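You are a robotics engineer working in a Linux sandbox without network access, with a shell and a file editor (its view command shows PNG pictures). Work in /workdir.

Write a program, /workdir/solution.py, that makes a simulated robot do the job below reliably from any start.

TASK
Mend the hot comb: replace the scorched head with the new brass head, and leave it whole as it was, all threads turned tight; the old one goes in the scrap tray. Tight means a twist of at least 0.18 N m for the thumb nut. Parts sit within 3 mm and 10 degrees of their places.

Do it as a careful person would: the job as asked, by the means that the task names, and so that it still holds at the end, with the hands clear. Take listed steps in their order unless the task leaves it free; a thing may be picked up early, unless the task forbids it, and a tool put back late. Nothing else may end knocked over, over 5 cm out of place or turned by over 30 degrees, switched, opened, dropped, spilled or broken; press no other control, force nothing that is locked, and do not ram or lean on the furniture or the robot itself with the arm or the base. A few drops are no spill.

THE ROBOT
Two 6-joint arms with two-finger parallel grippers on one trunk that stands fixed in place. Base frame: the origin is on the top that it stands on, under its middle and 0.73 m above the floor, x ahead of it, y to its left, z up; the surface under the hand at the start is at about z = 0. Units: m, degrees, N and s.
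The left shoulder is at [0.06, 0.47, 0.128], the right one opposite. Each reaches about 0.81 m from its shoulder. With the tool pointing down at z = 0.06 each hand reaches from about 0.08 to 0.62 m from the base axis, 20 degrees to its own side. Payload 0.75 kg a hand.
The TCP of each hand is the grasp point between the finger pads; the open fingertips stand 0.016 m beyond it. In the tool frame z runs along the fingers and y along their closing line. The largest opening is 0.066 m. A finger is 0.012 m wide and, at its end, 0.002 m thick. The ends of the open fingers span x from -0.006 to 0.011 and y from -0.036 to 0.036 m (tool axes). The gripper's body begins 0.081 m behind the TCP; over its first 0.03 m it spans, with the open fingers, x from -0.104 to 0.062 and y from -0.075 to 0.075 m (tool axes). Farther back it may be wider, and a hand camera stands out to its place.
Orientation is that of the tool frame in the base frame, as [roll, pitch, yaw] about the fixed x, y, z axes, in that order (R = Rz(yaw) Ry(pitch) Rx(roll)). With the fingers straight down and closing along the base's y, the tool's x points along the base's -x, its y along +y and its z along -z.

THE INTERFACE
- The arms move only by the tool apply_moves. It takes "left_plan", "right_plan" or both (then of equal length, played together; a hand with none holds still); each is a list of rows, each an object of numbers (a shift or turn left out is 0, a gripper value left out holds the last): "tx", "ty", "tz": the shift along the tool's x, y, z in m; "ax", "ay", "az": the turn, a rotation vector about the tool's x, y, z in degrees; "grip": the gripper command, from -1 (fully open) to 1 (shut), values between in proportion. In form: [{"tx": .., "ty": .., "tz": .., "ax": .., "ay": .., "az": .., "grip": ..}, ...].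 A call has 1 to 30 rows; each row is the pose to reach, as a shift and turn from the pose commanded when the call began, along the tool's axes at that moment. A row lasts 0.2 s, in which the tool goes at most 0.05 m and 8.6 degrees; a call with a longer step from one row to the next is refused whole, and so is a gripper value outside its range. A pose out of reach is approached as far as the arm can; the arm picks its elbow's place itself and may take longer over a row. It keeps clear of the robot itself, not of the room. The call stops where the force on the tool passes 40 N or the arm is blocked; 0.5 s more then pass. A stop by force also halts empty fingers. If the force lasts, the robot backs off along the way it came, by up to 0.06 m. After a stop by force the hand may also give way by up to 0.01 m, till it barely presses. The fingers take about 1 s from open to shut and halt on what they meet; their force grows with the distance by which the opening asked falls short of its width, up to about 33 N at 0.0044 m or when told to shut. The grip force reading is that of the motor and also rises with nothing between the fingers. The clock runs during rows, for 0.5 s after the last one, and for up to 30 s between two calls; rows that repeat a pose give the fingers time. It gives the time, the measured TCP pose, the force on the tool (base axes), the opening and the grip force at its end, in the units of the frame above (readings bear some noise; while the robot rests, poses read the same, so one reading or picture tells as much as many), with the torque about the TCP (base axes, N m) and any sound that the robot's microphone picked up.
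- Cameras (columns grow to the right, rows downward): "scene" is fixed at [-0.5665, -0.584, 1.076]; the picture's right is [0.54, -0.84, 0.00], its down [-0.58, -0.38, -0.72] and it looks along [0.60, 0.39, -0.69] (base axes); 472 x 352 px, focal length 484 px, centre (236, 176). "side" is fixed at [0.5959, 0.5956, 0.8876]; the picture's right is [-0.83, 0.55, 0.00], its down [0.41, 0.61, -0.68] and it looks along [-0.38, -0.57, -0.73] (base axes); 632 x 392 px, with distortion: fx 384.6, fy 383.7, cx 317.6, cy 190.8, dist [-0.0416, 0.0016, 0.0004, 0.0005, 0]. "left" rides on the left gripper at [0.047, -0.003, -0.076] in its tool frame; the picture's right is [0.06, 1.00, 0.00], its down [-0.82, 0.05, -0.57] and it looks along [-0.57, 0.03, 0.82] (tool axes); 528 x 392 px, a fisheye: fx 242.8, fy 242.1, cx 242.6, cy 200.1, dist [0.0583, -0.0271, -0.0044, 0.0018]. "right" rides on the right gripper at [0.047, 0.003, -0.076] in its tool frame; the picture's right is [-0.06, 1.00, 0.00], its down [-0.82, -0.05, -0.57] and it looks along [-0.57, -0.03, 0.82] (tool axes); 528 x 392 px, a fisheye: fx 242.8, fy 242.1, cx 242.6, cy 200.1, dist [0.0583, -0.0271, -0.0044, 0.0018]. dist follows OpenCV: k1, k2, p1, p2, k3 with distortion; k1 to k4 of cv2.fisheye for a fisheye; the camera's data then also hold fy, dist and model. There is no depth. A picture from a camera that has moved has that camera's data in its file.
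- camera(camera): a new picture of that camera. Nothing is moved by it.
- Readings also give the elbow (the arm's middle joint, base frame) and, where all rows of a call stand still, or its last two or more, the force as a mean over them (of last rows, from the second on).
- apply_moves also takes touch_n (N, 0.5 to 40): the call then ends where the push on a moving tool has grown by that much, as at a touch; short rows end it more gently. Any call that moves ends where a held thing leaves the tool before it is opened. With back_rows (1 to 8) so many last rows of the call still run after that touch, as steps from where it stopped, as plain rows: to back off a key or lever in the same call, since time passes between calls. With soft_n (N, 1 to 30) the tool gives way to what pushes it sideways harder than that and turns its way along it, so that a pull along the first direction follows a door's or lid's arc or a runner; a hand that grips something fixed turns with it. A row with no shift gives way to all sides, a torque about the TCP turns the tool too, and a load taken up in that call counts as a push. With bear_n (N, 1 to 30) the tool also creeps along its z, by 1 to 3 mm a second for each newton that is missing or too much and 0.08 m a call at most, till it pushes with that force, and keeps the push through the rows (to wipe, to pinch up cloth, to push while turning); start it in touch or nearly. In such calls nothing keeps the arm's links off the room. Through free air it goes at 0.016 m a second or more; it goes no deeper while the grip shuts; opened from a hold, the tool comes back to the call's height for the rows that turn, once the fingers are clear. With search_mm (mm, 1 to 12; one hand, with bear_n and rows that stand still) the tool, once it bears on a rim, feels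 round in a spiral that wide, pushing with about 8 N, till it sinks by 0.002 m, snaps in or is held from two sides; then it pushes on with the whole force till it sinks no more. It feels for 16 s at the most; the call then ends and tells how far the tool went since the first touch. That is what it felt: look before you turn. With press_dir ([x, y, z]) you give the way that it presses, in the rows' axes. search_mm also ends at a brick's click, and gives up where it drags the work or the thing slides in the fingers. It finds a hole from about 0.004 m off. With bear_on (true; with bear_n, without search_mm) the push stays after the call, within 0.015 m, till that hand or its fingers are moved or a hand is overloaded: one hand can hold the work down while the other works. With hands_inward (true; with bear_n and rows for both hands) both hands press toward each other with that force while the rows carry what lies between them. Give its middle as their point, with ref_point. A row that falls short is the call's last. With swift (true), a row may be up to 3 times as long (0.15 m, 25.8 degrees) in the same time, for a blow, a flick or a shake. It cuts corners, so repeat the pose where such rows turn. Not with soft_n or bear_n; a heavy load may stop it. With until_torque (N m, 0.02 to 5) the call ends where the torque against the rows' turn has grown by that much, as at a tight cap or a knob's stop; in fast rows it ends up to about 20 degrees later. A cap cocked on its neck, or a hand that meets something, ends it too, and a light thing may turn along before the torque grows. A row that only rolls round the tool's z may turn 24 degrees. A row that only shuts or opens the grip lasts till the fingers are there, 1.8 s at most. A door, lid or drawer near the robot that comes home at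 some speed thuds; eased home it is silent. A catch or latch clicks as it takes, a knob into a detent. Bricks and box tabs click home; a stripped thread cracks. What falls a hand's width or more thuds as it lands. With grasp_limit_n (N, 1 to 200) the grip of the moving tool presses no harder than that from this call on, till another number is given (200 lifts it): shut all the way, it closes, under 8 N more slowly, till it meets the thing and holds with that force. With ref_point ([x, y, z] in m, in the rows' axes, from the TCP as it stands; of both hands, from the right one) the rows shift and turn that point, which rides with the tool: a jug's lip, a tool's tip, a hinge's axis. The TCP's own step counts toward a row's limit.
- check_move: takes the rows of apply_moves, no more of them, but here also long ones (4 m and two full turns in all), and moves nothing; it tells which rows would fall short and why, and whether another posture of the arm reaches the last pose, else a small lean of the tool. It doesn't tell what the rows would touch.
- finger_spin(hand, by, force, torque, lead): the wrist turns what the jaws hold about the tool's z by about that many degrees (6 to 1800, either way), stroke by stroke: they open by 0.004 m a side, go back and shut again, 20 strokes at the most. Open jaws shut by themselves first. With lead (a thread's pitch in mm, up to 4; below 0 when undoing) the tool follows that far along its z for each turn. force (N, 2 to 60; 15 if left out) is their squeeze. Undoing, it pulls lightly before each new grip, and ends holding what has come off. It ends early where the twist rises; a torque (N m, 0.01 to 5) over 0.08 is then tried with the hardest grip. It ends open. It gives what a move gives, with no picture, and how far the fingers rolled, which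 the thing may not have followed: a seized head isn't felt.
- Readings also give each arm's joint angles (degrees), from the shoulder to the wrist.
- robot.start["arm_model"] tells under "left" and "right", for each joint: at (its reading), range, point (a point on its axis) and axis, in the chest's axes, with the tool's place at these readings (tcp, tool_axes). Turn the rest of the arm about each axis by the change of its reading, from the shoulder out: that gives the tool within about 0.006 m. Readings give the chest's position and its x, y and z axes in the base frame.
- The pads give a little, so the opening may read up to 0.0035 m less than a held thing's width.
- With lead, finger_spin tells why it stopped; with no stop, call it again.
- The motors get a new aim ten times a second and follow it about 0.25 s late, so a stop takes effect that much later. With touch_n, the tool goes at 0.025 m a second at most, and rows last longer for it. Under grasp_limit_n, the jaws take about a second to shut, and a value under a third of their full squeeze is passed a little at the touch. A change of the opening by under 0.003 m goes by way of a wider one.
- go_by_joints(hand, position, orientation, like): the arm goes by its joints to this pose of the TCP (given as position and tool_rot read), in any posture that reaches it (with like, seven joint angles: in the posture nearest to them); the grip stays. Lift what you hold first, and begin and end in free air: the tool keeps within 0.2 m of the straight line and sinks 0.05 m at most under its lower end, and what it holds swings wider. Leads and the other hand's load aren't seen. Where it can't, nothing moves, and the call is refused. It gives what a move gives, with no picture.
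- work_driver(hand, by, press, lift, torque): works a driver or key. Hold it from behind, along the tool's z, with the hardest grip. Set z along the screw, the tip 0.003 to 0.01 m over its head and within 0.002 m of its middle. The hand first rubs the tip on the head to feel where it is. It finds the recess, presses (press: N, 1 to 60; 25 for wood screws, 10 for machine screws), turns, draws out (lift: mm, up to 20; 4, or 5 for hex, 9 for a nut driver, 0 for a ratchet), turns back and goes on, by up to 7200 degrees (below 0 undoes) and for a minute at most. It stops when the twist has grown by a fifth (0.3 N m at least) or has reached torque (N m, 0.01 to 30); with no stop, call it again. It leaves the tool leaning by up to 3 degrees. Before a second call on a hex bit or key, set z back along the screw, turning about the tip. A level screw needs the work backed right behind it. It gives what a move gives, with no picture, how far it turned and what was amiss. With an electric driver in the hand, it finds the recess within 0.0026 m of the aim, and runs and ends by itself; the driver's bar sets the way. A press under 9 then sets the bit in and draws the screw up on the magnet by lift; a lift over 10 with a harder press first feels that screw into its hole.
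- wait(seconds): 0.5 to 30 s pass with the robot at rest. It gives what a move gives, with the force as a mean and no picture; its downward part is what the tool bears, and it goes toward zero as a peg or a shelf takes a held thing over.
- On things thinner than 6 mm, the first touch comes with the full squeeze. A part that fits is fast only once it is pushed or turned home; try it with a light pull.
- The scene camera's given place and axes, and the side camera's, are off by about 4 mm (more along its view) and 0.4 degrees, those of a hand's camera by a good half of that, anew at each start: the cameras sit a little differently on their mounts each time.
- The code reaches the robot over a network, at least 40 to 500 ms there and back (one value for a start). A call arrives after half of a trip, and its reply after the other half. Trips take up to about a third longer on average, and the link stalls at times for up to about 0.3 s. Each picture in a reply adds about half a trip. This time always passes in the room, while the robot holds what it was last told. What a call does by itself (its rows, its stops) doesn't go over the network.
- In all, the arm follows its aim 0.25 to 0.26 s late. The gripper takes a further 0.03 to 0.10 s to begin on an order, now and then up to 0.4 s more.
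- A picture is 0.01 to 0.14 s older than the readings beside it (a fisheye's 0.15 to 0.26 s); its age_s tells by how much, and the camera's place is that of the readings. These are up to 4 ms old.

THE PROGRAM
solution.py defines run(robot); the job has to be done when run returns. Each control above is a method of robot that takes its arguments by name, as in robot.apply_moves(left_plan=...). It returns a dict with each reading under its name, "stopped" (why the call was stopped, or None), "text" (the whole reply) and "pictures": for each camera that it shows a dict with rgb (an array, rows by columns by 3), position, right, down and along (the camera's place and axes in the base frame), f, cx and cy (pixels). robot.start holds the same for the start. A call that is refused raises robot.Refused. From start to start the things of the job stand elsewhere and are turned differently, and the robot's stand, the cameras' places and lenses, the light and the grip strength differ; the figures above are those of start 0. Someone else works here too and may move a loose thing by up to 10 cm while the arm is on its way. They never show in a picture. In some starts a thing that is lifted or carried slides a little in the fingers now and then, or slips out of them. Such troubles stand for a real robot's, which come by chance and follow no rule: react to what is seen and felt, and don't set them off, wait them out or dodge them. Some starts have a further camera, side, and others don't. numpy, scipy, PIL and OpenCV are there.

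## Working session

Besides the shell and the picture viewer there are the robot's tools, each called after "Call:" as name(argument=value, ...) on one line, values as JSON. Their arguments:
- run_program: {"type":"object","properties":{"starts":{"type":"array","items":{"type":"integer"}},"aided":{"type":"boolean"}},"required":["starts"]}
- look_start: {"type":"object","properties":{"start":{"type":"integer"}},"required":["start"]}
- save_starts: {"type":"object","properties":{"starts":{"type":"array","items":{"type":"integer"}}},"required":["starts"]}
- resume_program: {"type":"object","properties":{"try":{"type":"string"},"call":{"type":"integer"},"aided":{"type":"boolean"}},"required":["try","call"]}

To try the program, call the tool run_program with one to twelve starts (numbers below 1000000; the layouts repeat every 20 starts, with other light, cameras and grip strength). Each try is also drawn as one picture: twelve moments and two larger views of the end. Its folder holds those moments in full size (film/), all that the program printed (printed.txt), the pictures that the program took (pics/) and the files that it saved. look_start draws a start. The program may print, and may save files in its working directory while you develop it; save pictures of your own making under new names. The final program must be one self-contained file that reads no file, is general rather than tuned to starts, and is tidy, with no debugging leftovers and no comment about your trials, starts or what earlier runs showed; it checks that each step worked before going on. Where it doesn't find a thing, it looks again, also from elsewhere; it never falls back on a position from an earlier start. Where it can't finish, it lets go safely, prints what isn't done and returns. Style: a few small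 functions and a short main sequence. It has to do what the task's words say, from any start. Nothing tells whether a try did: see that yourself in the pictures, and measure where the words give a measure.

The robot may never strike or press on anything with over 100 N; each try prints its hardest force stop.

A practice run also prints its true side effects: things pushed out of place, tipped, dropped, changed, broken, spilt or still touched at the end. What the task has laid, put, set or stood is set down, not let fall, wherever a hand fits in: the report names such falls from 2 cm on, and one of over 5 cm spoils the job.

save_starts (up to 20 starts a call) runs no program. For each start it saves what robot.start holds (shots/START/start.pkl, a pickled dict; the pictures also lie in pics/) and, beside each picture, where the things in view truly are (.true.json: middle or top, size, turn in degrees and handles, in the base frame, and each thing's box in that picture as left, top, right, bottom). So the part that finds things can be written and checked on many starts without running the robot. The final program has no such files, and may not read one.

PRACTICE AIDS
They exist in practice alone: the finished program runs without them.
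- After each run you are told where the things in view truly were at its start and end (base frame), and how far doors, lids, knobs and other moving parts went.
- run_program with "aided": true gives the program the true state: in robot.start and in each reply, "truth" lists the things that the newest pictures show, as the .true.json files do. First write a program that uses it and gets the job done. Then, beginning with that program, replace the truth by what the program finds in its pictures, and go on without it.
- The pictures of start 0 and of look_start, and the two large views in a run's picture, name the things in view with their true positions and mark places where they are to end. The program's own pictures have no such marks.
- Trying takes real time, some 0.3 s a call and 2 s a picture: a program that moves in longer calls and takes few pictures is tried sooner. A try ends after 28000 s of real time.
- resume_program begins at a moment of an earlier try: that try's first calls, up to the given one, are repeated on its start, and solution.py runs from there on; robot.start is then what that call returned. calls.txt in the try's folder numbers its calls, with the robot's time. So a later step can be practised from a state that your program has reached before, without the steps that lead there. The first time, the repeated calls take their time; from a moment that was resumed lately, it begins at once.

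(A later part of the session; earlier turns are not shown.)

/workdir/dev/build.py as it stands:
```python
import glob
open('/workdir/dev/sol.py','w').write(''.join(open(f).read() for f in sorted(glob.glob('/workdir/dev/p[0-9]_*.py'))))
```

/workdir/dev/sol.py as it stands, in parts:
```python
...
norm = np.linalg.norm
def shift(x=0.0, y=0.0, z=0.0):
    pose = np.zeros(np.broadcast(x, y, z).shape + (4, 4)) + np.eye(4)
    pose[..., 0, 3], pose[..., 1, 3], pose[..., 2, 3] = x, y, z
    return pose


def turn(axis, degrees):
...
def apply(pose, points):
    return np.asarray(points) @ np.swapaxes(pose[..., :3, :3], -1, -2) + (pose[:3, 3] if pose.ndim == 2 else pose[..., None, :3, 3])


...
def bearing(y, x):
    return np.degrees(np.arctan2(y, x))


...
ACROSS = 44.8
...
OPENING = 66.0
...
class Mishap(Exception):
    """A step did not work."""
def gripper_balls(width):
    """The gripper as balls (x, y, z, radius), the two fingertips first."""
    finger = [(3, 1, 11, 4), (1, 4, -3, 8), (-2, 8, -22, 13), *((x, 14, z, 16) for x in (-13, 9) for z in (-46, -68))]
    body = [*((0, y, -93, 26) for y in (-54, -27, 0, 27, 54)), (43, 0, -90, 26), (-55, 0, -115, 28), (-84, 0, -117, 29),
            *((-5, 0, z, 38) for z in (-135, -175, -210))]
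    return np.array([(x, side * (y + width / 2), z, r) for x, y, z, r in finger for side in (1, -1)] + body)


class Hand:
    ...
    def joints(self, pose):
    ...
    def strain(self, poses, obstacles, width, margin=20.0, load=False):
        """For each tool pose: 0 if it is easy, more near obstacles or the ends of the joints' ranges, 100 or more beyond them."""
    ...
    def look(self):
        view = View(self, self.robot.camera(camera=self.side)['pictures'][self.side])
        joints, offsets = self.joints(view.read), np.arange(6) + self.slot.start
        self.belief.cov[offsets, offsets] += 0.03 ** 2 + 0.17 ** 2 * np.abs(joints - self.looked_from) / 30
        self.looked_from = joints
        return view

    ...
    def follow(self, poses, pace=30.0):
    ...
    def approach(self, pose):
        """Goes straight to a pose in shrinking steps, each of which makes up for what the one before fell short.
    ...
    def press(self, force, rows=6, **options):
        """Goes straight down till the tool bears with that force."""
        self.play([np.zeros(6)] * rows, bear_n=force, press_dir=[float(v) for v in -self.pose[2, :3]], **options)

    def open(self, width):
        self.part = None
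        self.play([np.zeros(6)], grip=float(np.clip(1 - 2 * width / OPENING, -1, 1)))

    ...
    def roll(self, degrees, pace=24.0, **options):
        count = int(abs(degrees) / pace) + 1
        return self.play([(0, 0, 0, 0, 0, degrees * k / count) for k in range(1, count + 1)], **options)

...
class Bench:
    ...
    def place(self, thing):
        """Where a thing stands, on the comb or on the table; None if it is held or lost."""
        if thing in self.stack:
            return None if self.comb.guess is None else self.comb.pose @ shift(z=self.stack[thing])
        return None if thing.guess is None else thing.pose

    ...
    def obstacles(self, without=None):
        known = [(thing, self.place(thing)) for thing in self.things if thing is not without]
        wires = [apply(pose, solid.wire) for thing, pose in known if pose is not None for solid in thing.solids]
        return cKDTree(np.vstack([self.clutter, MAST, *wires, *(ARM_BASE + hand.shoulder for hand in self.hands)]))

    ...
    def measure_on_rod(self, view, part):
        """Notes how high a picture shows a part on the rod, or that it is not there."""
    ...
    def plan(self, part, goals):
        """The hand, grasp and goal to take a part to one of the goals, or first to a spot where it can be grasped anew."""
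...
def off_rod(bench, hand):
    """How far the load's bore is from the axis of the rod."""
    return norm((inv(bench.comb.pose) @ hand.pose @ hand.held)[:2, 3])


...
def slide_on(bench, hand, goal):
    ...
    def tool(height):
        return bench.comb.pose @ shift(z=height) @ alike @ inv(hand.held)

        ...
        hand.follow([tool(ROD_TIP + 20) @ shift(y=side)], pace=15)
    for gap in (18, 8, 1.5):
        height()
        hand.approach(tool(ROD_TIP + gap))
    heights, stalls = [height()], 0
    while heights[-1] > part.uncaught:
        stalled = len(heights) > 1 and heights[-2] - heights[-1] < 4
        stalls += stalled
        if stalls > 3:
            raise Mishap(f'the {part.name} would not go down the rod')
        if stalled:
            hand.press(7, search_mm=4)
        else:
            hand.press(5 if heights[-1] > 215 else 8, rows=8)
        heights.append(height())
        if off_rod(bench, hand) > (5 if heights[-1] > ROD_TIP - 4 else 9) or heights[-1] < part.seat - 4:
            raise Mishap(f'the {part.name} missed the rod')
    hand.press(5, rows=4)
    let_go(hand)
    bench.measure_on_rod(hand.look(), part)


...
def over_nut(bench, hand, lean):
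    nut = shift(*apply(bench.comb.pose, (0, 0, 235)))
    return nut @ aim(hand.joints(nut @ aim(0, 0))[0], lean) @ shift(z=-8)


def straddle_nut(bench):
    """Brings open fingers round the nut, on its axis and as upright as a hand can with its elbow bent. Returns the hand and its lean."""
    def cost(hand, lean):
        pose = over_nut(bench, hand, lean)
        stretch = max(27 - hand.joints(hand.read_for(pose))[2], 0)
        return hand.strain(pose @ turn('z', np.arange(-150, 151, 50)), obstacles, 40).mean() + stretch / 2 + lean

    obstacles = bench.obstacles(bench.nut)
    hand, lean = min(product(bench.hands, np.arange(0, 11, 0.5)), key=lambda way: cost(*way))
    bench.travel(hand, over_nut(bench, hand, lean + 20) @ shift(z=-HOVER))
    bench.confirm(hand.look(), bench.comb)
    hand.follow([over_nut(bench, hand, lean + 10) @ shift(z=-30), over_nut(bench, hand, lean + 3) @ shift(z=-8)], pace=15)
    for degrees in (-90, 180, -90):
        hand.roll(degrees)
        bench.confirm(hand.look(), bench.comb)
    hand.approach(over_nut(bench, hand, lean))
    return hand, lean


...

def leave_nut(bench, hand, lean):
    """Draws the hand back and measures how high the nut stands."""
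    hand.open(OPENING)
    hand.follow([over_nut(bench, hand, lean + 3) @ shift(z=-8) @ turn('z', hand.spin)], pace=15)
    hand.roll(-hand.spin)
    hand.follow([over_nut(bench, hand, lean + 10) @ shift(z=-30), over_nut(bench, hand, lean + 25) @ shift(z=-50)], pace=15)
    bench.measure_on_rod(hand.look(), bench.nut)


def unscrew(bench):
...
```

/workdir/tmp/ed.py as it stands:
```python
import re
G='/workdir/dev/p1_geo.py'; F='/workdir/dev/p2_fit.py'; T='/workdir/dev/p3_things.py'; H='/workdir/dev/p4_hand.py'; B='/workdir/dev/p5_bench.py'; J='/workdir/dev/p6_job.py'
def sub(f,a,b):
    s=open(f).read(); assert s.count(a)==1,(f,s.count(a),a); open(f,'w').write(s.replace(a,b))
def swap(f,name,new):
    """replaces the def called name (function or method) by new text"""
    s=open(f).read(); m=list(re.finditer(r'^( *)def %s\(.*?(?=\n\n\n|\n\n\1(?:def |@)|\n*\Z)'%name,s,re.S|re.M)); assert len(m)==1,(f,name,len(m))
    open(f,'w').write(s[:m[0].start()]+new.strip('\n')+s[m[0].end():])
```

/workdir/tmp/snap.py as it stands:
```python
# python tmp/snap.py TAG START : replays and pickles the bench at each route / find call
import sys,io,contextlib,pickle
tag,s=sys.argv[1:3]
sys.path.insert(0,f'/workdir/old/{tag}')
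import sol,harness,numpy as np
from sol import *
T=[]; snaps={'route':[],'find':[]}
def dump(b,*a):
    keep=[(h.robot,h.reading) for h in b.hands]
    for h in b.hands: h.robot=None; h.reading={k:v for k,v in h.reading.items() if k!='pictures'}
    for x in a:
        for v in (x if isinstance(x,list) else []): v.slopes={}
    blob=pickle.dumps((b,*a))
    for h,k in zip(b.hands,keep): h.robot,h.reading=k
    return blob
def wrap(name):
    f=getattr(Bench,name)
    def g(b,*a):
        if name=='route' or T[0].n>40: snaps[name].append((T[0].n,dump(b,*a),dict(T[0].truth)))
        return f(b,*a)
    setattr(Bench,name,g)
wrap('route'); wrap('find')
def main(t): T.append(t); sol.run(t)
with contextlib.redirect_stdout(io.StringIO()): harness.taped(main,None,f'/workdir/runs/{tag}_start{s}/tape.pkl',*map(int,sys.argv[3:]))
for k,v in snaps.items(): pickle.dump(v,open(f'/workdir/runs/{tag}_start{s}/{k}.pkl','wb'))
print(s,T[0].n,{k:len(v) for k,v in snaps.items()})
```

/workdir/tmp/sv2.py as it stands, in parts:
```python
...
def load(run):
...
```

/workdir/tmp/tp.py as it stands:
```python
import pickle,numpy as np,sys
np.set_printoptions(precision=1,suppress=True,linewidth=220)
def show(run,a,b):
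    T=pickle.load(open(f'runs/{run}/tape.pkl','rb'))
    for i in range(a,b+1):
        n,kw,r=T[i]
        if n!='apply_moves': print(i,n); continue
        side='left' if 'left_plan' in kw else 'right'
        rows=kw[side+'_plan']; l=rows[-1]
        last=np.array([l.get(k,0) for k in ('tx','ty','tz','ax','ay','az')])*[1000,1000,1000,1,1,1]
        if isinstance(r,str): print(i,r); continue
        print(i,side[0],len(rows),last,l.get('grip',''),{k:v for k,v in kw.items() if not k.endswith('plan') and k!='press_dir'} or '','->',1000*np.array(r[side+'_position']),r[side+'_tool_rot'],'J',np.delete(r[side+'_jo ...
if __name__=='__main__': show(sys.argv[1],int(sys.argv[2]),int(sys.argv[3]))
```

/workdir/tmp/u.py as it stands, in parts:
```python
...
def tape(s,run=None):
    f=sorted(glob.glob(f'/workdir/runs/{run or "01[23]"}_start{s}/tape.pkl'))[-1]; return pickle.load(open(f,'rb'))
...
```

View /workdir/runs/027_start226/film.png

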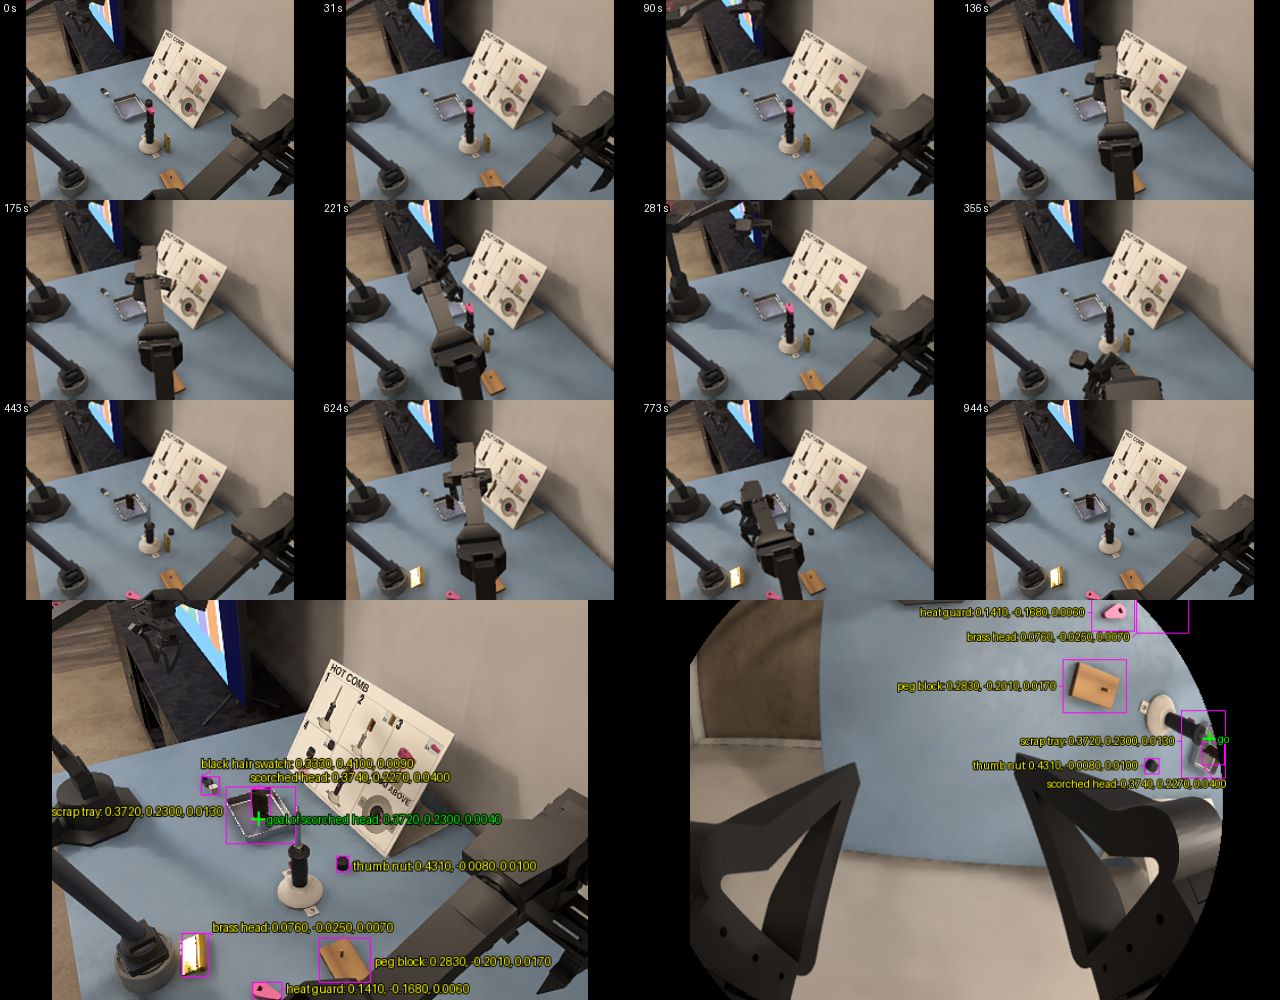

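```bash
cd /workdir; L=runs/027_start226/log.txt; sed -n '1,48p' $L | sed 's/np.float64//' | cut -c1-190; python tmp/tp.py 027_start226 68 82 | cut -c1-220; python - <<'E'
import pickle
T=pickle.load(open('/workdir/runs/027_start226/tape.pkl','rb'))
for i in range(38,83):
    r=T[i][2]
    for t in r.get('truth') or []:
        if t['name']=='thumb nut': print(i,t['centre'],t['yaw'],t.get('tilt'),end=' | ')
    if 'sound' in r.get('text','') or 'thud' in r.get('text',''): print('\nSOUND',i,[l for l in r['text'].split('\n') if 'sound' in l or 'thud' in l])
E
```

```text
[23] find comb 8 True [316.  -13.1  -0. ] [316.  -13.1  14.6] truth [317 -15 229] y-100.0 t0
[23] find brass head 8 True [356.9 -77.3  -0.1] [360.5 -64.4  35.9] truth [362 -64  36] y76.0 t0
[23] find scrap tray 8 True [371.1 235.8  -0.1] [371.  235.8  12.4] truth [372 230  13] y-100.0 t0
[29]   see comb 0.55 |x| 1.3 at [314.4 -13.5   0.1] yaw -100.1 dhand [0.4 1.8 0.9 0.4 0.1 0. ]
[31]   roll (-90,)  t 107.2 p [314.9 -14.5 250.9] w 66.0 F [3.0, 6.0, 4.5] M [-0.16, 0.1, 0.01]  
[32]   see comb 0.65 |x| 1.8 at [314.6 -13.4   0.1] yaw -100.1 dhand [ 0.9 -1.   2.3 -0.   0.  -0.3]
[33]   roll (180,)  t 110.8 p [317.1 -12.5 246.4] w 66.0 F [-4.1, -8.2, -6.5] M [0.22, -0.14, -0.02]  
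[34]   see comb 0.68 |x| 1.2 at [314.3 -13.5   0.1] yaw -100.2 dhand [ 0.2 -0.9 -0.1  0.1 -0.   0.2]
[35]   roll (-90,)  t 113.5 p [316.3 -12.3 248.5] w 66.0 F [-3.5, -4.6, -2.0] M [-0.09, -0.07, 0.02]  
[36]   see comb 0.63 |x| 0.6 at [314.2 -13.5   0.1] yaw -100.2 dhand [ 0.2  0.  -0.1  0.  -0.   0.1]
[38]   approach [-0.2 -1.1  1.3 -0.   0.2 -0.1]  t 117.0 p [314.4 -15.2 241.8] w 66.0 F [4.3, 6.2, 5.8] M [-0.18, 0.18, 0.0]  
[40]   roll ((158.8274417897432),)  t 120.6 p [316.1 -17.1 242.9] w 42.0 F [0.0, 0.8, 2.4] M [-0.16, 0.19, 0.04]  
[41]   approach [-1.1  0.2  0.1 -0.1  0.1  0.4]  t 121.8 p [313.4 -16.  242.9] w 42.0 F [3.0, 2.8, 4.4] M [-0.23, 0.05, 0.02]  
[42]   shut ()  t 123.0 p [313.1 -15.8 242.8] w 25.9 F [-0.4, 0.1, 2.7] M [0.05, 0.35, 0.05]  
[43]   roll (-320,)  t 126.6 p [313.  -16.9 242.7] w 25.9 F [-2.5, -6.1, 0.4] M [-0.05, 0.06, -0.05]  
[45]   roll ((319.2473354766344),)  t 131.5 p [312.6 -14.8 243.2] w 42.0 F [-1.6, -4.4, -1.7] M [0.0, 0.02, 0.03]  
[46]   shut ()  t 132.8 p [313.5 -15.  243.1] w 25.4 F [1.7, 1.6, 1.7] M [-0.06, 0.26, 0.07]  
[47]   roll (-320,)  t 136.5 p [313.3 -16.4 241.5] w 24.0 F [-4.5, -8.5, -0.2] M [0.08, -0.02, -0.04]  
[49]   roll ((320.13908223831857),)  t 141.2 p [312.4 -15.  243.8] w 42.0 F [-7.2, -12.4, -6.4] M [0.21, -0.12, 0.0]  
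[50]   shut ()  t 142.6 p [313.4 -15.1 243.7] w 24.2 F [-1.9, -5.4, 0.6] M [0.21, 0.3, 0.01]  
[51]   roll (-320,)  t 146.2 p [312.9 -16.5 243. ] w 24.2 F [-0.7, -3.3, 0.7] M [-0.05, 0.1, -0.03]  
[53]   roll ((320.2576725705286),)  t 151.0 p [313.3 -14.5 240.9] w 42.2 F [2.1, 2.9, 2.9] M [-0.1, 0.04, 0.0]  
[54]   shut ()  t 152.4 p [313.2 -15.1 242. ] w 24.5 F [-7.0, -13.3, -2.4] M [0.32, 0.04, 0.02]  
[55]   roll (-320,)  t 156.0 p [313.3 -16.4 242.1] w 24.2 F [0.4, 2.3, 3.3] M [-0.25, 0.19, -0.03]  
[57]   roll ((319.65431205264605),)  t 160.9 p [312.8 -14.3 242.6] w 42.2 F [2.5, 4.3, 4.4] M [-0.21, 0.07, -0.03]  
[58]   shut ()  t 162.2 p [313.3 -14.1 242.6] w 24.2 F [-2.5, -4.8, 0.2] M [0.24, 0.32, -0.01]  
[59]   roll (-320,)  t 165.8 p [313.6 -16.3 242.8] w 24.2 F [-0.9, -2.3, -0.8] M [-0.1, 0.22, -0.02]  
[61]   roll ((320.0443735219268),)  t 170.6 p [313.2 -14.7 244. ] w 42.2 F [2.1, 5.6, 4.7] M [-0.19, 0.15, 0.0]  
[62]   shut ()  t 171.8 p [313.2 -14.3 241.2] w 24.5 F [-2.6, -6.7, 0.7] M [0.34, 0.1, 0.06]  
[63]   roll (-320,)  t 175.3 p [313.5 -16.2 241.6] w 24.2 F [-5.9, -11.7, -2.5] M [0.19, 0.0, -0.03]  
[65]   roll ((320.01154054870085),)  t 180.3 p [312.4 -14.4 238.8] w 42.2 F [0.7, 2.4, 1.0] M [-0.06, -0.02, 0.02]  
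[67]   approach [ 0.9 -0.8 -1.4 -0.   0.4  0.2]  t 182.6 p [312.5 -14.1 244.5] w 42.2 F [-5.3, -9.4, -6.0] M [0.18, -0.19, -0.03]  
[68]   shut ()  t 183.9 p [313.5 -13.7 243.2] w 24.2 F [-0.4, -0.1, 0.3] M [0.05, 0.2, 0.05]  
[69]   roll (-320,)  t 187.5 p [313.8 -16.1 244.6] w 24.0 F [3.6, 5.7, 5.3] M [-0.31, 0.17, -0.01]  
[71]   roll ((320.4195544932702),)  t 192.3 p [314.7 -14.6 242.8] w 42.0 F [4.7, 7.4, 3.4] M [-0.2, 0.14, 0.06]  
[72]   shut ()  t 193.6 p [313.8 -14.1 242.7] w 24.2 F [2.4, 4.2, 2.5] M [-0.18, 0.05, 0.01]  
[73]   roll (-320,) {'bear_n': 2} t 197.1 p [314.4 -15.8 243.7] w 24.0 F [-2.5, -5.8, -0.5] M [-0.13, 0.02, -0.02]  
[75]   roll ((320.11279802947877),)  t 201.8 p [315.  -15.6 241.2] w 42.0 F [4.2, 7.6, 5.0] M [-0.19, 0.16, 0.02]  
[76]   shut ()  t 203.2 p [312.9 -14.2 241. ] w 24.2 F [-4.5, -8.0, 0.3] M [0.24, -0.04, 0.04]  
[77]   roll (-320,) {'bear_n': 2} t 206.8 p [313.9 -15.5 241.2] w 24.0 F [3.5, 5.7, 11.6] M [-0.32, 0.12, -0.02]  
[80]   roll ((158.89883689908888),)  t 211.9 p [307.3 -13.4 249. ] w 65.8 F [-5.7, -7.5, -2.6] M [-0.27, -0.02, -0.03]  ['heard: thud']
[82]   see comb 0.44 |x| 0.7 at [314.2 -13.5   0.1] yaw -100.2 dhand [-0.7  0.2  0.1  0.1  0.1  0. ]
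[82]   on rod thumb nut None col 0.00 truth [431  -8  10] y-150.0 t0
[82] MISHAP ('the thumb nut is not loose yet',) 
Setback: the thumb nut is not loose yet.
[85]   see comb 0.66 |x| 0.9 at [314.4 -13.4   0.1] yaw -100.1 dhand [ 0.1  0.9 -0.7  0.1 -0.  -0.1]
[85]   on rod thumb nut None col 0.00 truth [431  -8  10] y-150.0 t0
[88]   see comb 0.54 |x| 0.6 at [314.5 -13.4   0.1] yaw -100.1 dhand [-0.  -0.4  0.2  0.  -0.   0.1]
68 r 1 [0. 0. 0. 0. 0. 0.] 1.0  -> [312.6  -5.2 244.5] [177.8, -8.0, 82.0] J [ 61.2  33.8  37.1   0.8 100.7 159.5] F [-0.4, -0.1, 0.3] w 0.0242 
69 r 14 [   0.    0.    0.    0.    0. -320.]   -> [313.7  -7.2 245.9] [-176.5, -7.2, 41.2] J [  61.    34.    36.5    0.8  101.5 -160.3] F [3.6, 5.7, 5.3] w 0.024 
70 r 1 [0. 0. 0. 0. 0. 0.] -0.2727272727272727  -> [313.7  -7.2 245.9] [-176.7, -7.3, 41.4] J [  61.    34.    36.5    0.7  101.5 -160.5] F [4.3, 6.6, 4.7] w 0.042 
71 r 14 [  0.    0.    0.    0.    0.  320.4]   -> [313.8  -6.1 244. ] [177.8, -7.8, 82.0] J [ 61.   34.   36.9   0.8 101.  159.4] F [4.7, 7.4, 3.4] w 0.042 
72 r 1 [0. 0. 0. 0. 0. 0.] 1.0  -> [312.9  -5.6 244. ] [178.0, -7.9, 81.7] J [ 61.1  33.9  37.    0.9 100.9 159.7] F [2.4, 4.2, 2.5] w 0.0242 
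73 r 14 [   0.    0.    0.    0.    0. -320.]  {'bear_n': 2} -> [314.3  -6.9 245.1] [-176.3, -7.7, 40.6] J [  61.    33.3   37.9    0.8  100.2 -159.7] F [-2.5, -5.8, -0.5] w 0.024 
74 r 1 [0. 0. 0. 0. 0. 0.] -0.2727272727272727  -> [314.3  -6.8 244.7] [-176.4, -7.8, 41.0] J [  61.    33.3   38.     0.8  100.1 -160.2] F [1.5, 2.5, 2.1] w 0.042 
75 r 14 [  0.    0.    0.    0.    0.  320.1]   -> [314.1  -7.1 242.5] [177.7, -7.9, 81.7] J [ 61.   33.4  38.3   0.7 100.1 159.6] F [4.2, 7.6, 5.0] w 0.042 
76 r 1 [0. 0. 0. 0. 0. 0.] 1.0  -> [312.   -5.7 242.3] [177.9, -8.1, 81.6] J [ 61.2  33.2  38.7   0.9  99.7 159.9] F [-4.5, -8.0, 0.3] w 0.0242 
77 r 14 [   0.    0.    0.    0.    0. -320.]  {'bear_n': 2} -> [313.7  -6.6 242.7] [-176.3, -8.2, 40.5] J [  61.1   32.5   39.8    0.6   98.7 -159.6] F [3.5, 5.7, 11.6] w 0.024 
78 r 1 [0. 0. 0. 0. 0. 0.] -1.0  -> [313.9  -6.2 241.2] [-176.4, -8.1, 41.1] J [  61.1   32.6   39.9    0.6   98.6 -160.2] F [-3.1, -4.7, -0.8] w 0.0658 
79 r 2 [ -0.5  -0.7 -11.6   0.8   2.2   1.2]   -> [313.9  -5.4 238.7] [-175.9, -8.7, 39.8] J [  61.1   31.7   42.1    0.7   96.6 -158.9] F [4.4, 6.4, 0.1] w 0.0658 
80 r 7 [  0.    0.    0.    0.    0.  158.9]   -> [307.8  -6.8 250.3] [179.6, 10.4, -118.0] J [61.7 30.4 42.2  0.5 97.1 -0.3] F [-5.7, -7.5, -2.6] w 0.0658 
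81 r 6 [ 21.4  -5.2 -42.7   0.7 -22.8   2.3]   -> [303.8 -34.1 280. ] [179.0, 32.6, -121.8] J [61.   6.6 77.9 -0.5 63.   2.5] F [5.5, 8.9, 3.7] w 0.0658 
82 camera
38 [0.317, -0.015, 0.229] -100.0 0 | 39 [0.317, -0.015, 0.229] -100.0 0 | 40 [0.317, -0.015, 0.229] -100.0 0 | 41 [0.317, -0.015, 0.229] -100.0 0 | 42 [0.317, -0.015, 0.229] -100.0 0 | 43 [0.317, -0.015, 0.23] -137.0 0 | 44 [0.317, -0.015, 0.23] -137.0 0 | 45 [0.317, -0.015, 0.23] -137.0 0 | 46 [0.317, -0.015, 0.23] -138.0 0 | 47 [0.317, -0.015, 0.231] -161.0 0 | 48 [0.317, -0.015, 0.231] -161.0 0 | 49 [0.317, -0.015, 0.231] -161.0 0 | 50 [0.317, -0.015, 0.231] -162.0 0 | 51 [0.317, -0.015, 0.232] 157.0 0 | 52 [0.317, -0.015, 0.232] 157.0 0 | 53 [0.317, -0.015, 0.232] 157.0 0 | 54 [0.317, -0.015, 0.232] 156.0 0 | 55 [0.317, -0.015, 0.233] 112.0 0 | 56 [0.317, -0.015, 0.233] 112.0 0 | 57 [0.317, -0.015, 0.233] 112.0 0 | 58 [0.317, -0.015, 0.233] 111.0 0 | 59 [0.317, -0.015, 0.233] 67.0 0 | 60 [0.317, -0.015, 0.233] 67.0 0 | 61 [0.317, -0.015, 0.233] 67.0 0 | 62 [0.317, -0.015, 0.233] 67.0 0 | 63 [0.317, -0.015, 0.234] 22.0 0 | 64 [0.317, -0.015, 0.234] 22.0 0 | 65 [0.317, -0.015, 0.234] 22.0 0 | 66 [0.317, -0.015, 0.234] 22.0 0 | 67 [0.317, -0.015, 0.234] 22.0 0 | 68 [0.317, -0.015, 0.234] 22.0 0 | 69 [0.316, -0.015, 0.236] -24.0 7 | 70 [0.317, -0.014, 0.235] -23.0 0 | 71 [0.317, -0.014, 0.235] -23.0 0 | 72 [0.317, -0.015, 0.235] -26.0 0 | 73 [0.317, -0.015, 0.236] -67.0 5 | 74 [0.317, -0.015, 0.235] -68.0 0 | 75 [0.317, -0.015, 0.235] -68.0 0 | 76 [0.316, -0.015, 0.235] -71.0 0 | 77 [0.316, -0.015, 0.235] -112.0 6 | 78 [0.317, -0.014, 0.235] -112.0 0 | 79 [0.317, -0.014, 0.235] -112.0 0 | 80 [0.381, 0.04, 0.041] 156.0 173 | 
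SOUND 80 ['heard: thud']
81 [0.431, -0.008, 0.01] -150.0 0 | 82 [0.431, -0.008, 0.01] -150.0 0 | 
```

```bash
cd /workdir/tmp; cat > e12.py <<'E'
from ed import *
swap(J,'leave_nut','''
def leave_nut(bench, hand, lean):
    """Draws the hand back and measures how high the nut stands."""
    hand.open(OPENING)
    hand.follow([over_nut(bench, hand, lean + more) @ shift(z=-back) @ turn('z', hand.spin) for more, back in ((3, 12), (10, 35))], pace=15)
    hand.roll(-hand.spin)
    hand.follow([over_nut(bench, hand, lean + 25) @ shift(z=-50)], pace=15)
    bench.measure_on_rod(hand.look(), bench.nut)
''')
sub(J,"over_nut(bench, hand, lean + 3) @ shift(z=-8)], pace=15)\n    for degrees","over_nut(bench, hand, lean + 3) @ shift(z=-12)], pace=15)\n    for degrees")
E
python e12.py; cd ..; python dev/build.py; sed -i "s/^snaps.*//; s/T=\[\]; snaps={'route':\[\],'find':\[\]}/T=[]; snaps={'route':[],'find':[],'plan':[]}/; s/^wrap('route'); wrap('find')/wrap('route'); wrap('find'); wrap('plan')/; s/if name=='route' or T/if name!='find' or T/" tmp/snap.py; (timeout 560 python tmp/snap.py 027 182 215 &) ; timeout 560 python tmp/snap.py 027 226 277;  sed -n '/^\[1[789][0-9]\]/,/^\[2[4][0-9]\]/p' runs/027_start182/log.txt | sed 's/     opt [0-9.inf]*//g' | cut -c1-260 | head -60
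```

```text
182 215 {'route': 22, 'find': 0, 'plan': 5}
226 277 {'route': 47, 'find': 2, 'plan': 6}
[173]   approach [-0.9 -0.2  0.3 -0.  -0.1  0.1]  t 350.3 p [ 85.  -62.9  46.7] w 42.6 F [0.1, 0.2, 2.8] M [-0.21, 0.09, -0.01]  
[174]   shut ()  t 351.5 p [ 85.3 -63.8  45.2] w 17.5 F [0.7, 1.5, 5.3] M [-0.25, 0.12, 0.02]  
[177]   load 0.67/0.65/0.64 slip [ 2.   0.2 -1.9  0.1 -0.6  0.2] in comb [-34.4 -62.6  29.5   0.6  -1.8  -5.3] mid [ 79.1 -87.3  66.3] truth [ 81 -83  67] y-105.0 t2
[179]   load 0.66/0.69/0.66 slip [ 1.9  0.2 -1.5  0.1 -0.1  0.2] in comb [ -0.6  -0.9 255.6  -0.4   0.1   0.1] mid [ 135.2 -135.4  291.5] truth [ 137 -131  293] y-100.0 t1
[179]   see comb 0.87 |x| 1.0 at [ 138.2 -120.5    0.1] yaw -100.5 dhand [ 3.  -0.1 -0.9 -0.1 -0.4 -0.1]
[181]   load 0.66/0.65/0.66 slip [ 2.1  0.2 -1.9  0.1 -0.6  0. ] in comb [ -0.2 -23.7 252.    0.    0.8  -0. ] mid [ 112.5 -132.1  287.8] truth [ 114 -128  288] y-101.0 t0
[181]   see comb 0.81 |x| 0.5 at [ 138.2 -120.5    0.1] yaw -100.5 dhand [ 0.1 -0.1 -0.3  0.  -0.   0.1]
[183]   load 0.66/0.65/0.59 slip [ 2.   0.2 -0.4  0.2 -3.   0.1] in comb [  2.1  23.8 251.3  -0.1   3.    0. ] mid [ 158.5 -144.3  286.4] truth [ 160 -140  287] y-100.0 t4
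[183]   see comb 0.74 |x| 0.6 at [ 138.2 -120.5    0. ] yaw -100.5 dhand [ 0.1  0.1 -0.4 -0.  -0.1 -0. ]
[187]   approach [-0.2  0.4 -0.6 -0.1  0.1  0.1]  t 371.3 p [ 139.2 -117.   295.9] w 17.5 F [-0.2, -1.4, 0.6] M [-0.19, -0.02, 0.0]  
[188]   load 0.69/0.70/0.69 slip [ 2.   0.2 -0.6  0.1 -3.4  0.2] in comb [ -0.5  -0.6 249.8  -0.2   0.3  -0.2] mid [ 135.4 -135.7  285.6] truth [ 137 -132  286] y-101.0 t0
[188]   see comb 0.85 |x| 0.3 at [ 138.2 -120.5    0. ] yaw -100.5 dhand [-0.2 -0.  -0.  -0.   0.  -0. ]
[191]   approach [-0.6  0.2  1.3  0.1  0.4 -0.1]  t 375.6 p [ 139.4 -116.6  283.8] w 17.5 F [1.7, 5.7, 2.8] M [-0.09, 0.12, 0.0]  
[192]   load 0.70/0.71/0.71 slip [ 1.8  0.2 -0.6  0.1 -3.7  0.1] in comb [ -0.5  -0.2 237.7   0.1  -0.1   0.1] mid [ 135.7 -135.3  273.6] truth [ 137 -131  274] y-100.0 t0
[192]   see comb 0.86 |x| 0.5 at [ 138.2 -120.5    0. ] yaw -100.6 dhand [ 0.2  0.  -0.1 -0.  -0.  -0. ]
[194]   approach [-0.2  0.2  0.5  0.1  0.4 -0.2]  t 378.8 p [ 139.3 -117.   278.1] w 17.5 F [1.3, 7.6, 2.7] M [-0.15, -0.08, 0.03]  
[195]   load 0.72/0.72/0.72 slip [ 1.8  0.2 -0.6  0.1 -3.7  0.1] in comb [  0.2  -0.1 232.    0.2  -0.4   0.2] mid [ 135.7 -135.8  268. ] truth [ 137 -132  268] y-100.0 t1
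[195]   see comb 0.87 |x| 0.3 at [ 138.2 -120.5    0. ] yaw -100.6 dhand [ 0.   0.1 -0.  -0.   0.  -0. ]
[196]   press (5,) {'rows': 8} t 382.1 p [ 138.9 -117.   276.4] w 17.5 F [1.7, 7.9, 9.8] M [-0.25, -0.09, -0.04]  
[197]   load 0.68/0.68/0.69 slip [ 1.8  0.2 -0.5  0.1 -3.6  0.2] in comb [ -0.7  -0.5 230.1   0.1   0.7   0.2] mid [ 135.3 -135.6  265.9] truth [ 137 -132  266] y-100.0 t1
[197]   see comb 0.84 |x| 0.5 at [ 138.2 -120.5    0. ] yaw -100.6 dhand [-0.2 -0.  -0.  -0.   0.  -0. ]
[198]   press (7,) {'search_mm': 4} t 390.6 p [ 141.5 -122.5  263.3] w 17.5 F [0.1, 0.9, 2.5] M [-0.11, -0.06, -0.01] stopped in row 6 (right hand): it sank and bears again, or is held from two sides; the commanded pose is now t ['the right tool went since the
[199]   load 0.68/0.69/0.69 slip [ 2.   0.2 -1.7 -0.2 -4.3  0.3] in comb [  3.    2.5 218.1  -0.7   2.8   0.4] mid [ 137.9 -141.   253.3] truth [ 140 -137  253] y-100.0 t3
[199]   see comb 0.78 |x| 0.5 at [ 138.2 -120.5    0. ] yaw -100.6 dhand [-0.1 -0.1 -0.1 -0.   0.  -0. ]
[200]   press (5,) {'rows': 8} t 393.9 p [ 141.3 -122.9  263.4] w 17.5 F [1.5, 3.8, 12.4] M [-0.4, 0.12, 0.02]  
[201]   load 0.67/0.68/0.68 slip [ 1.9  0.1 -1.6 -0.1 -4.5  0.3] in comb [  2.7   2.4 218.1  -0.6   3.5   0.4] mid [ 137.8 -141.2  253.1] truth [ 140 -137  253] y-100.0 t4
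[201]   see comb 0.76 |x| 0.4 at [ 138.2 -120.5    0. ] yaw -100.6 dhand [ 0.  -0.1 -0.1 -0.  -0.  -0. ]
[202]   press (7,) {'search_mm': 4} t 411.9 p [ 141.7 -125.3  259.8] w 17.9 F [-1.1, 14.8, 13.1] M [-0.09, 0.08, -0.02]  ['the right tool went since the first touch: [0.0002, -0.0024, -0.0038]']
[203]   load 0.65/0.68/0.68 slip [ 1.3  0.  -5.2 -0.8 -6.8 -0.2] in comb [  2.4   2.6 218.3  -1.8   6.6   2.1] mid [ 138.9 -142.9  252.3] truth [ 140 -139  252] y-98.0 t8
[203]   see comb 0.79 |x| 0.7 at [ 138.2 -120.5    0. ] yaw -100.6 dhand [ 0.4 -0.1 -0.2 -0.  -0.  -0. ]
[204]   press (7,) {'search_mm': 4} t 429.8 p [ 141.2 -120.1  257. ] w 17.5 F [-3.0, -8.3, 9.6] M [-0.05, -0.07, -0.08]  ['the right tool went since the first touch: [-0.0004, 0.0056, -0.0027]']
[205]   load 0.64/0.69/0.69 slip [ 0.3  0.2 -8.6 -0.5 -0.1  0.3] in comb [  0.9   1.8 218.6  -0.8  -0.5   2. ] mid [ 138.5 -136.9  254.6] truth [ 140 -133  254] y-98.0 t1
[205]   see comb 0.82 |x| 0.8 at [ 138.2 -120.5    0. ] yaw -100.6 dhand [-0.2 -0.3 -0.  -0.   0.   0. ]
[205] MISHAP ('the brass head would not go down the rod',) 
Setback: the brass head would not go down the rod.
[206]   shut ()  t 431.8 p [ 141.4 -120.1  257. ] w 17.5 F [-3.7, -7.8, 10.6] M [-0.08, -0.02, -0.02]  
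[211]   press (4,) {'rows': 8} t 445.9 p [ 337.5 -368.7   90.1] w 17.5 F [0.9, -0.4, 1.9] M [-0.04, 0.22, 0.0]  
[214] PLAN brass head right w 18.5 pick [ 342.2 -369.7   33.5] lean 20 hd 165 goal [ 138.3 -121.7  135. ] lean 20 hd 79 direct
[216]   see brass head 0.78 |x| 0.9 at [ 340.  -367.9    0. ] yaw -16.3 dhand [-2.4  1.8  0.1  0.2  0.  -1.2]
[219]   see brass head 0.78 |x| 0.9 at [ 339.9 -367.7   -0. ] yaw -16.3 dhand [-0.2  0.2 -0.4  0.1  0.1  0. ]
[223]   approach [-0.2  0.   0.9 -0.  -0.1  0.1]  t 462.0 p [ 340.  -367.9   32.6] w 42.6 F [1.6, 0.8, 2.2] M [-0.13, 0.2, 0.09]  
[224]   shut ()  t 463.2 p [ 339.9 -367.8   32.5] w 17.5 F [0.4, -0.3, 3.2] M [-0.03, 0.08, 0.05]  
[227]   load 0.73/0.73/0.73 slip [ 3.   0.2 -1.4 -0.  -0.6  0.7] in comb [207.9 239.7  32.2  -2.2   0.7  83.3] mid [ 350.1 -373.3   65.6] truth [ 349 -368   66] y-17.0 t1
[231]   load 0.72/0.72/0.72 slip [ 3.2  0.2 -1.5  0.  -0.4  0.8] in comb [ -0.7   0.4 255.9   0.1   0.2  -0.4] mid [ 136.4 -135.9  291.8] truth [ 138 -131  291] y-101.0 t0
[231]   see comb 0.73 |x| 0.5 at [ 138.5 -120.8    0. ] yaw -100.6 dhand [-0.3  0.8 -0.   0.1  0.   0.1]
[233]   load 0.73/0.73/0.73 slip [ 2.8  0.2 -1.3 -0.  -0.8  0.7] in comb [ -1.1 -25.8 251.9   0.2   0.6  -0. ] mid [ 110.7 -130.9  287.7] truth [ 112 -126  287] y-100.0 t0
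[233]   see comb 0.74 |x| 0.6 at [ 138.5 -120.8    0. ] yaw -100.6 dhand [-0.1  0.1 -0.3  0.  -0.   0.1]
[235]   load 0.72/0.73/0.73 slip [ 2.9  0.2 -1.4 -0.  -0.8  0.7] in comb [  3.1  23.5 252.   -0.2   0.3   0.3] mid [ 158.8 -143.9  287.8] truth [ 160 -139  288] y-100.0 t1
[235]   see comb 0.76 |x| 0.6 at [ 138.6 -120.8    0. ] yaw -100.6 dhand [-0.2 -0.2  0.2 -0.   0.  -0.1]
[239]   approach [-0.2 -0.7  0.3  0.2 -0.1 -0. ]  t 489.3 p [ 139.9 -120.4  281.9] w 17.5 F [1.1, 1.0, 2.2] M [-0.08, 0.11, 0.03]  
[240]   load 0.73/0.72/0.73 slip [ 3.3  0.2 -1.6  0.  -0.4  0.8] in comb [  0.3   0.8 248.9   0.2  -0.3  -0.2] mid [ 136.7 -136.6  284.8] truth [ 138 -131  284] y-100.0 t1
```

```bash
cd /workdir/tmp; cat > e13.py <<'E'
from ed import *
sub(J,"""        if stalls > 3:
            raise Mishap(f'the {part.name} would not go down the rod')
        if stalled:
            hand.press(7, search_mm=4)
        else:
""","""        if stalls > 4:
            raise Mishap(f'the {part.name} would not go down the rod')
        if stalled and off_rod(bench, hand) < 2:
            hand.press(7, search_mm=4)
        else:
            if stalled:
                hand.approach(tool(heights[-1] + 2))
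""")
E
python e13.py; cd ..; python dev/build.py; cd tmp; cat > p1.py <<'E'
import sys,pickle
sys.path[:0]=['/workdir/dev','/workdir/tmp']
from sol import *
np.set_printoptions(precision=1,suppress=True,linewidth=200)
P=pickle.load(open(f'/workdir/runs/027_start226/plan.pkl','rb'))
print([p[0] for p in P])
b,part,goals=pickle.loads(P[-1][1]); place=part.pose; print(place)
obs=b.obstacles(part)
c=b.clutter; m=(norm(c[:,:2],axis=1)<140)
H={}
for x,y,z in c[m]: H[(int(x),int(y))]=max(H.get((int(x),int(y)),0),int(z))
for x in range(130,-81,-10): print('%4d'%x,' '.join('%2d'%(H.get((x,y),0)//10) if (x,y) in H else ' .' for y in range(130,-131,-10)))
for h in b.hands:
    for g in part.grasps[part.grasps['width']==ACROSS]:
        T=place@g['tool']
        if T[2,2]>-0.45: continue
        balls=gripper_balls(64.8); gaps=obs.query(apply(T,balls[:,:3]))[0]-balls[:,3]
        print(h.side,'lean %.0f hd %.0f'%(bearing(-T[2,0],-T[2,2]),bearing(-T[0,1],T[1,1])),'J',h.joints(T),'gap %.0f'%gaps.min(),balls[gaps.argmin()],'strain %.0f'%h.strain(T[None],obs,64.8)[0])
E
python p1.py
```

```text
[120, 147, 178, 208, 235, 275]
[[ -0.9  -0.2   0.4  70.4]
 [  0.4   0.1   0.9 -61. ]
 [ -0.2   1.    0.    9.3]
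 [  0.    0.    0.    1. ]]
 130  .  .  .  .  .  .  .  .  .  .  .  .  .  .  .  .  .  .  .  .  .  .  .  .  .  .  .
 120  .  .  .  .  .  .  .  .  .  .  .  .  .  .  .  .  .  .  .  .  .  .  .  .  .  .  .
 110  .  .  .  .  .  .  .  .  .  .  .  .  .  .  .  .  .  .  .  .  .  .  .  .  .  .  .
 100  .  .  .  .  .  .  .  .  .  .  .  .  .  .  .  .  .  .  .  .  .  .  .  .  .  .  .
  90  .  .  .  .  .  .  .  .  .  .  .  .  .  .  .  .  .  .  .  .  .  .  .  .  .  .  .
  80  .  .  .  .  .  .  .  .  .  .  .  .  .  .  .  .  .  .  .  .  .  .  .  .  .  .  .
  70  .  .  .  .  .  .  .  .  .  .  .  .  .  .  .  .  .  .  .  .  .  .  .  .  .  .  .
  60  .  .  .  .  .  .  .  .  .  .  .  .  .  .  .  .  .  .  .  .  .  .  .  .  .  .  .
  50  .  .  .  .  .  .  .  .  .  .  .  .  5  8  .  .  .  .  .  .  .  .  .  .  .  .  .
  40  .  .  .  .  .  .  .  .  .  .  5  7  8 10 10  8  6  .  .  .  .  .  .  .  .  .  .
  30  .  .  .  .  .  .  .  .  .  4  6  8  9 11 11  9  7  5  .  .  .  .  .  .  .  .  .
  20  .  .  .  .  .  .  .  .  4  6  7  9 12 28 12 11  8  6  4  .  .  .  .  .  .  .  .
  10  .  .  .  .  .  .  .  .  5  6 10 11 12 28 12 11 10  7  5  .  .  .  .  .  .  .  .
   0  .  .  .  .  .  .  .  .  5  9 10 11 11 28 28 11 10  9  5  .  .  .  .  .  .  .  .
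 -10  .  .  .  .  .  .  .  .  8  9 28 28 11 10  8 28 10  9  6  .  .  .  .  .  .  .  .
 -20  .  .  .  .  .  .  .  .  . 28 28 28 28 10 28  7  5  4  1  .  .  .  .  .  .  .  .
 -30  .  .  .  .  .  .  .  .  . 28 28 28 28 12  9 28 28  4  .  .  .  .  .  .  .  .  .
 -40  .  .  .  .  .  .  .  .  .  6 28 28 28 28  8 28 28  .  .  .  .  .  .  .  .  .  .
 -50  .  .  .  .  .  .  .  .  .  3 28  6 28 28 28  7  4  .  .  .  .  .  .  .  .  .  .
 -60  .  .  .  .  .  .  .  .  .  .  4 28  5 28 28 11  3  .  .  .  .  .  .  .  .  .  .
 -70  .  .  .  .  .  .  .  .  .  .  1 28 28  4 28  2  .  .  .  .  .  .  .  .  .  .  .
 -80  .  .  .  .  .  .  .  .  .  .  .  2  3  3  1  .  .  .  .  .  .  .  .  .  .  .  .
right lean -40 hd -114 J [ 98.8  28.2 111.4 -74.9  24.8 -83.1] gap -13 [-13.  -46.4 -46.   16. ] strain 418
right lean -35 hd -114 J [  97.7   28.1  108.3  -57.1   25.6 -101.4] gap -17 [  0. -54. -93.  26.] strain 419
right lean -30 hd -114 J [  96.6   28.6  104.9  -42.    28.6 -116.8] gap -22 [  0. -54. -93.  26.] strain 420
right lean -15 hd -114 J [  93.4   32.3   93.3  -16.3   44.2 -142.8] gap -22 [  0. -54. -93.  26.] strain 421
right lean -0 hd -114 J [  90.5   39.1   80.3   -5.3   62.8 -153.2] gap -20 [  0. -54. -93.  26.] strain 424
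right lean 15 hd -114 J [  88.    47.8   65.7    0.9   82.2 -157.8] gap -10 [  0. -54. -93.  26.] strain 418
right lean 35 hd -114 J [  85.3   62.7   43.6    7.1  108.3 -159.1] gap -13 [  9.  -46.4 -46.   16. ] strain 413
right lean 40 hd -114 J [  84.8   67.1   37.1    8.8  115.1 -158.7] gap -11 [  9.  -46.4 -46.   16. ] strain 412
right lean 45 hd -114 J [  84.3   71.9   29.8   10.8  122.2 -157.7] gap -12 [-13.  -46.4 -46.   16. ] strain 513
right lean -40 hd 66 J [ 84.8  67.4  37.3   8.8 114.6  21.3] gap -11 [-13.   46.4 -46.   16. ] strain 413
right lean -35 hd 66 J [ 85.3  63.   43.7   7.1 107.8  20.8] gap -11 [-13.   46.4 -46.   16. ] strain 413
right lean -30 hd 66 J [ 85.9  58.9  49.7   5.6 101.3  20.7] gap -12 [-13.   46.4 -46.   16. ] strain 414
right lean -15 hd 66 J [88.  48.  65.8  0.9 81.9 22.2] gap -13 [  9.   46.4 -46.   16. ] strain 419
right lean 0 hd 66 J [90.5 39.1 80.3 -5.3 62.8 26.8] gap -20 [  0.  54. -93.  26.] strain 425
right lean 15 hd 66 J [ 93.4  32.1  93.2 -16.2  44.5  37.1] gap -22 [  0.  54. -93.  26.] strain 421
right lean 35 hd 66 J [ 97.7  27.6 108.1 -55.9  26.   77.3] gap -17 [  0.  54. -93.  26.] strain 418
right lean 40 hd 66 J [ 98.8  27.5 111.3 -73.3  25.   95.1] gap -15 [-13.   46.4 -46.   16. ] strain 417
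right lean 45 hd 66 J [ 99.8  28.  114.2 -90.8  26.4 113.1] gap -12 [  9.   46.4 -46.   16. ] strain 416
left lean -40 hd -114 J [-94.9  86.1   0.   20.8 129.6  25.2] gap -13 [-13.  -46.4 -46.   16. ] strain inf
left lean -35 hd -114 J [-94.5  74.8  20.6  16.8 116.1  20.8] gap -17 [  0. -54. -93.  26.] strain 425
left lean -30 hd -114 J [-94.1  68.2  31.6  14.6 107.   19.2] gap -22 [  0. -54. -93.  26.] strain 426
left lean -15 hd -114 J [-92.6  54.5  53.8  10.1  84.2  18.4] gap -22 [  0. -54. -93.  26.] strain 424
left lean -0 hd -114 J [-90.4  44.5  70.7   5.4  62.9  21. ] gap -20 [  0. -54. -93.  26.] strain 424
left lean 15 hd -114 J [-87.7  37.1  84.9  -3.   42.5  28.7] gap -10 [  0. -54. -93.  26.] strain 418
left lean 35 hd -114 J [-83.2  32.2 100.1 -42.8  19.6  69.4] gap -13 [  9.  -46.4 -46.   16. ] strain 413
left lean 40 hd -114 J [-82.   32.1 103.2 -66.2  17.8  93.3] gap -11 [  9.  -46.4 -46.   16. ] strain 412
left lean 45 hd -114 J [-80.8  32.4 106.  -90.2  19.4 117.9] gap -12 [-13.  -46.4 -46.   16. ] strain 411
left lean -40 hd 66 J [-82.   32.7 103.4 -68.3  17.5 -84.5] gap -11 [-13.   46.4 -46.   16. ] strain 413
left lean -35 hd 66 J [ -83.2   32.7  100.3  -44.    19.1 -109.3] gap -11 [-13.   46.4 -46.   16. ] strain 413
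left lean -30 hd 66 J [ -84.4   33.2   96.9  -26.5   23.4 -127.3] gap -12 [-13.   46.4 -46.   16. ] strain 414
left lean -15 hd 66 J [ -87.7   37.2   85.    -3.    42.2 -151.3] gap -13 [  9.   46.4 -46.   16. ] strain 419
left lean 0 hd 66 J [ -90.4   44.5   70.7    5.4   62.9 -159. ] gap -20 [  0.  54. -93.  26.] strain 426
left lean 15 hd 66 J [ -92.6   54.4   53.7   10.1   84.4 -161.6] gap -22 [  0.  54. -93.  26.] strain 424
left lean 35 hd 66 J [ -94.5   74.6   20.2   16.8  116.7 -159. ] gap -17 [  0.  54. -93.  26.] strain 425
left lean 40 hd 66 J [ -94.9   85.7    0.    20.9  129.9 -154.6] gap -15 [-13.   46.4 -46.   16. ] strain inf
left lean 45 hd 66 J [ -95.2   86.9    0.    23.2  133.4 -153.6] gap -12 [  9.   46.4 -46.   16. ] strain inf
```

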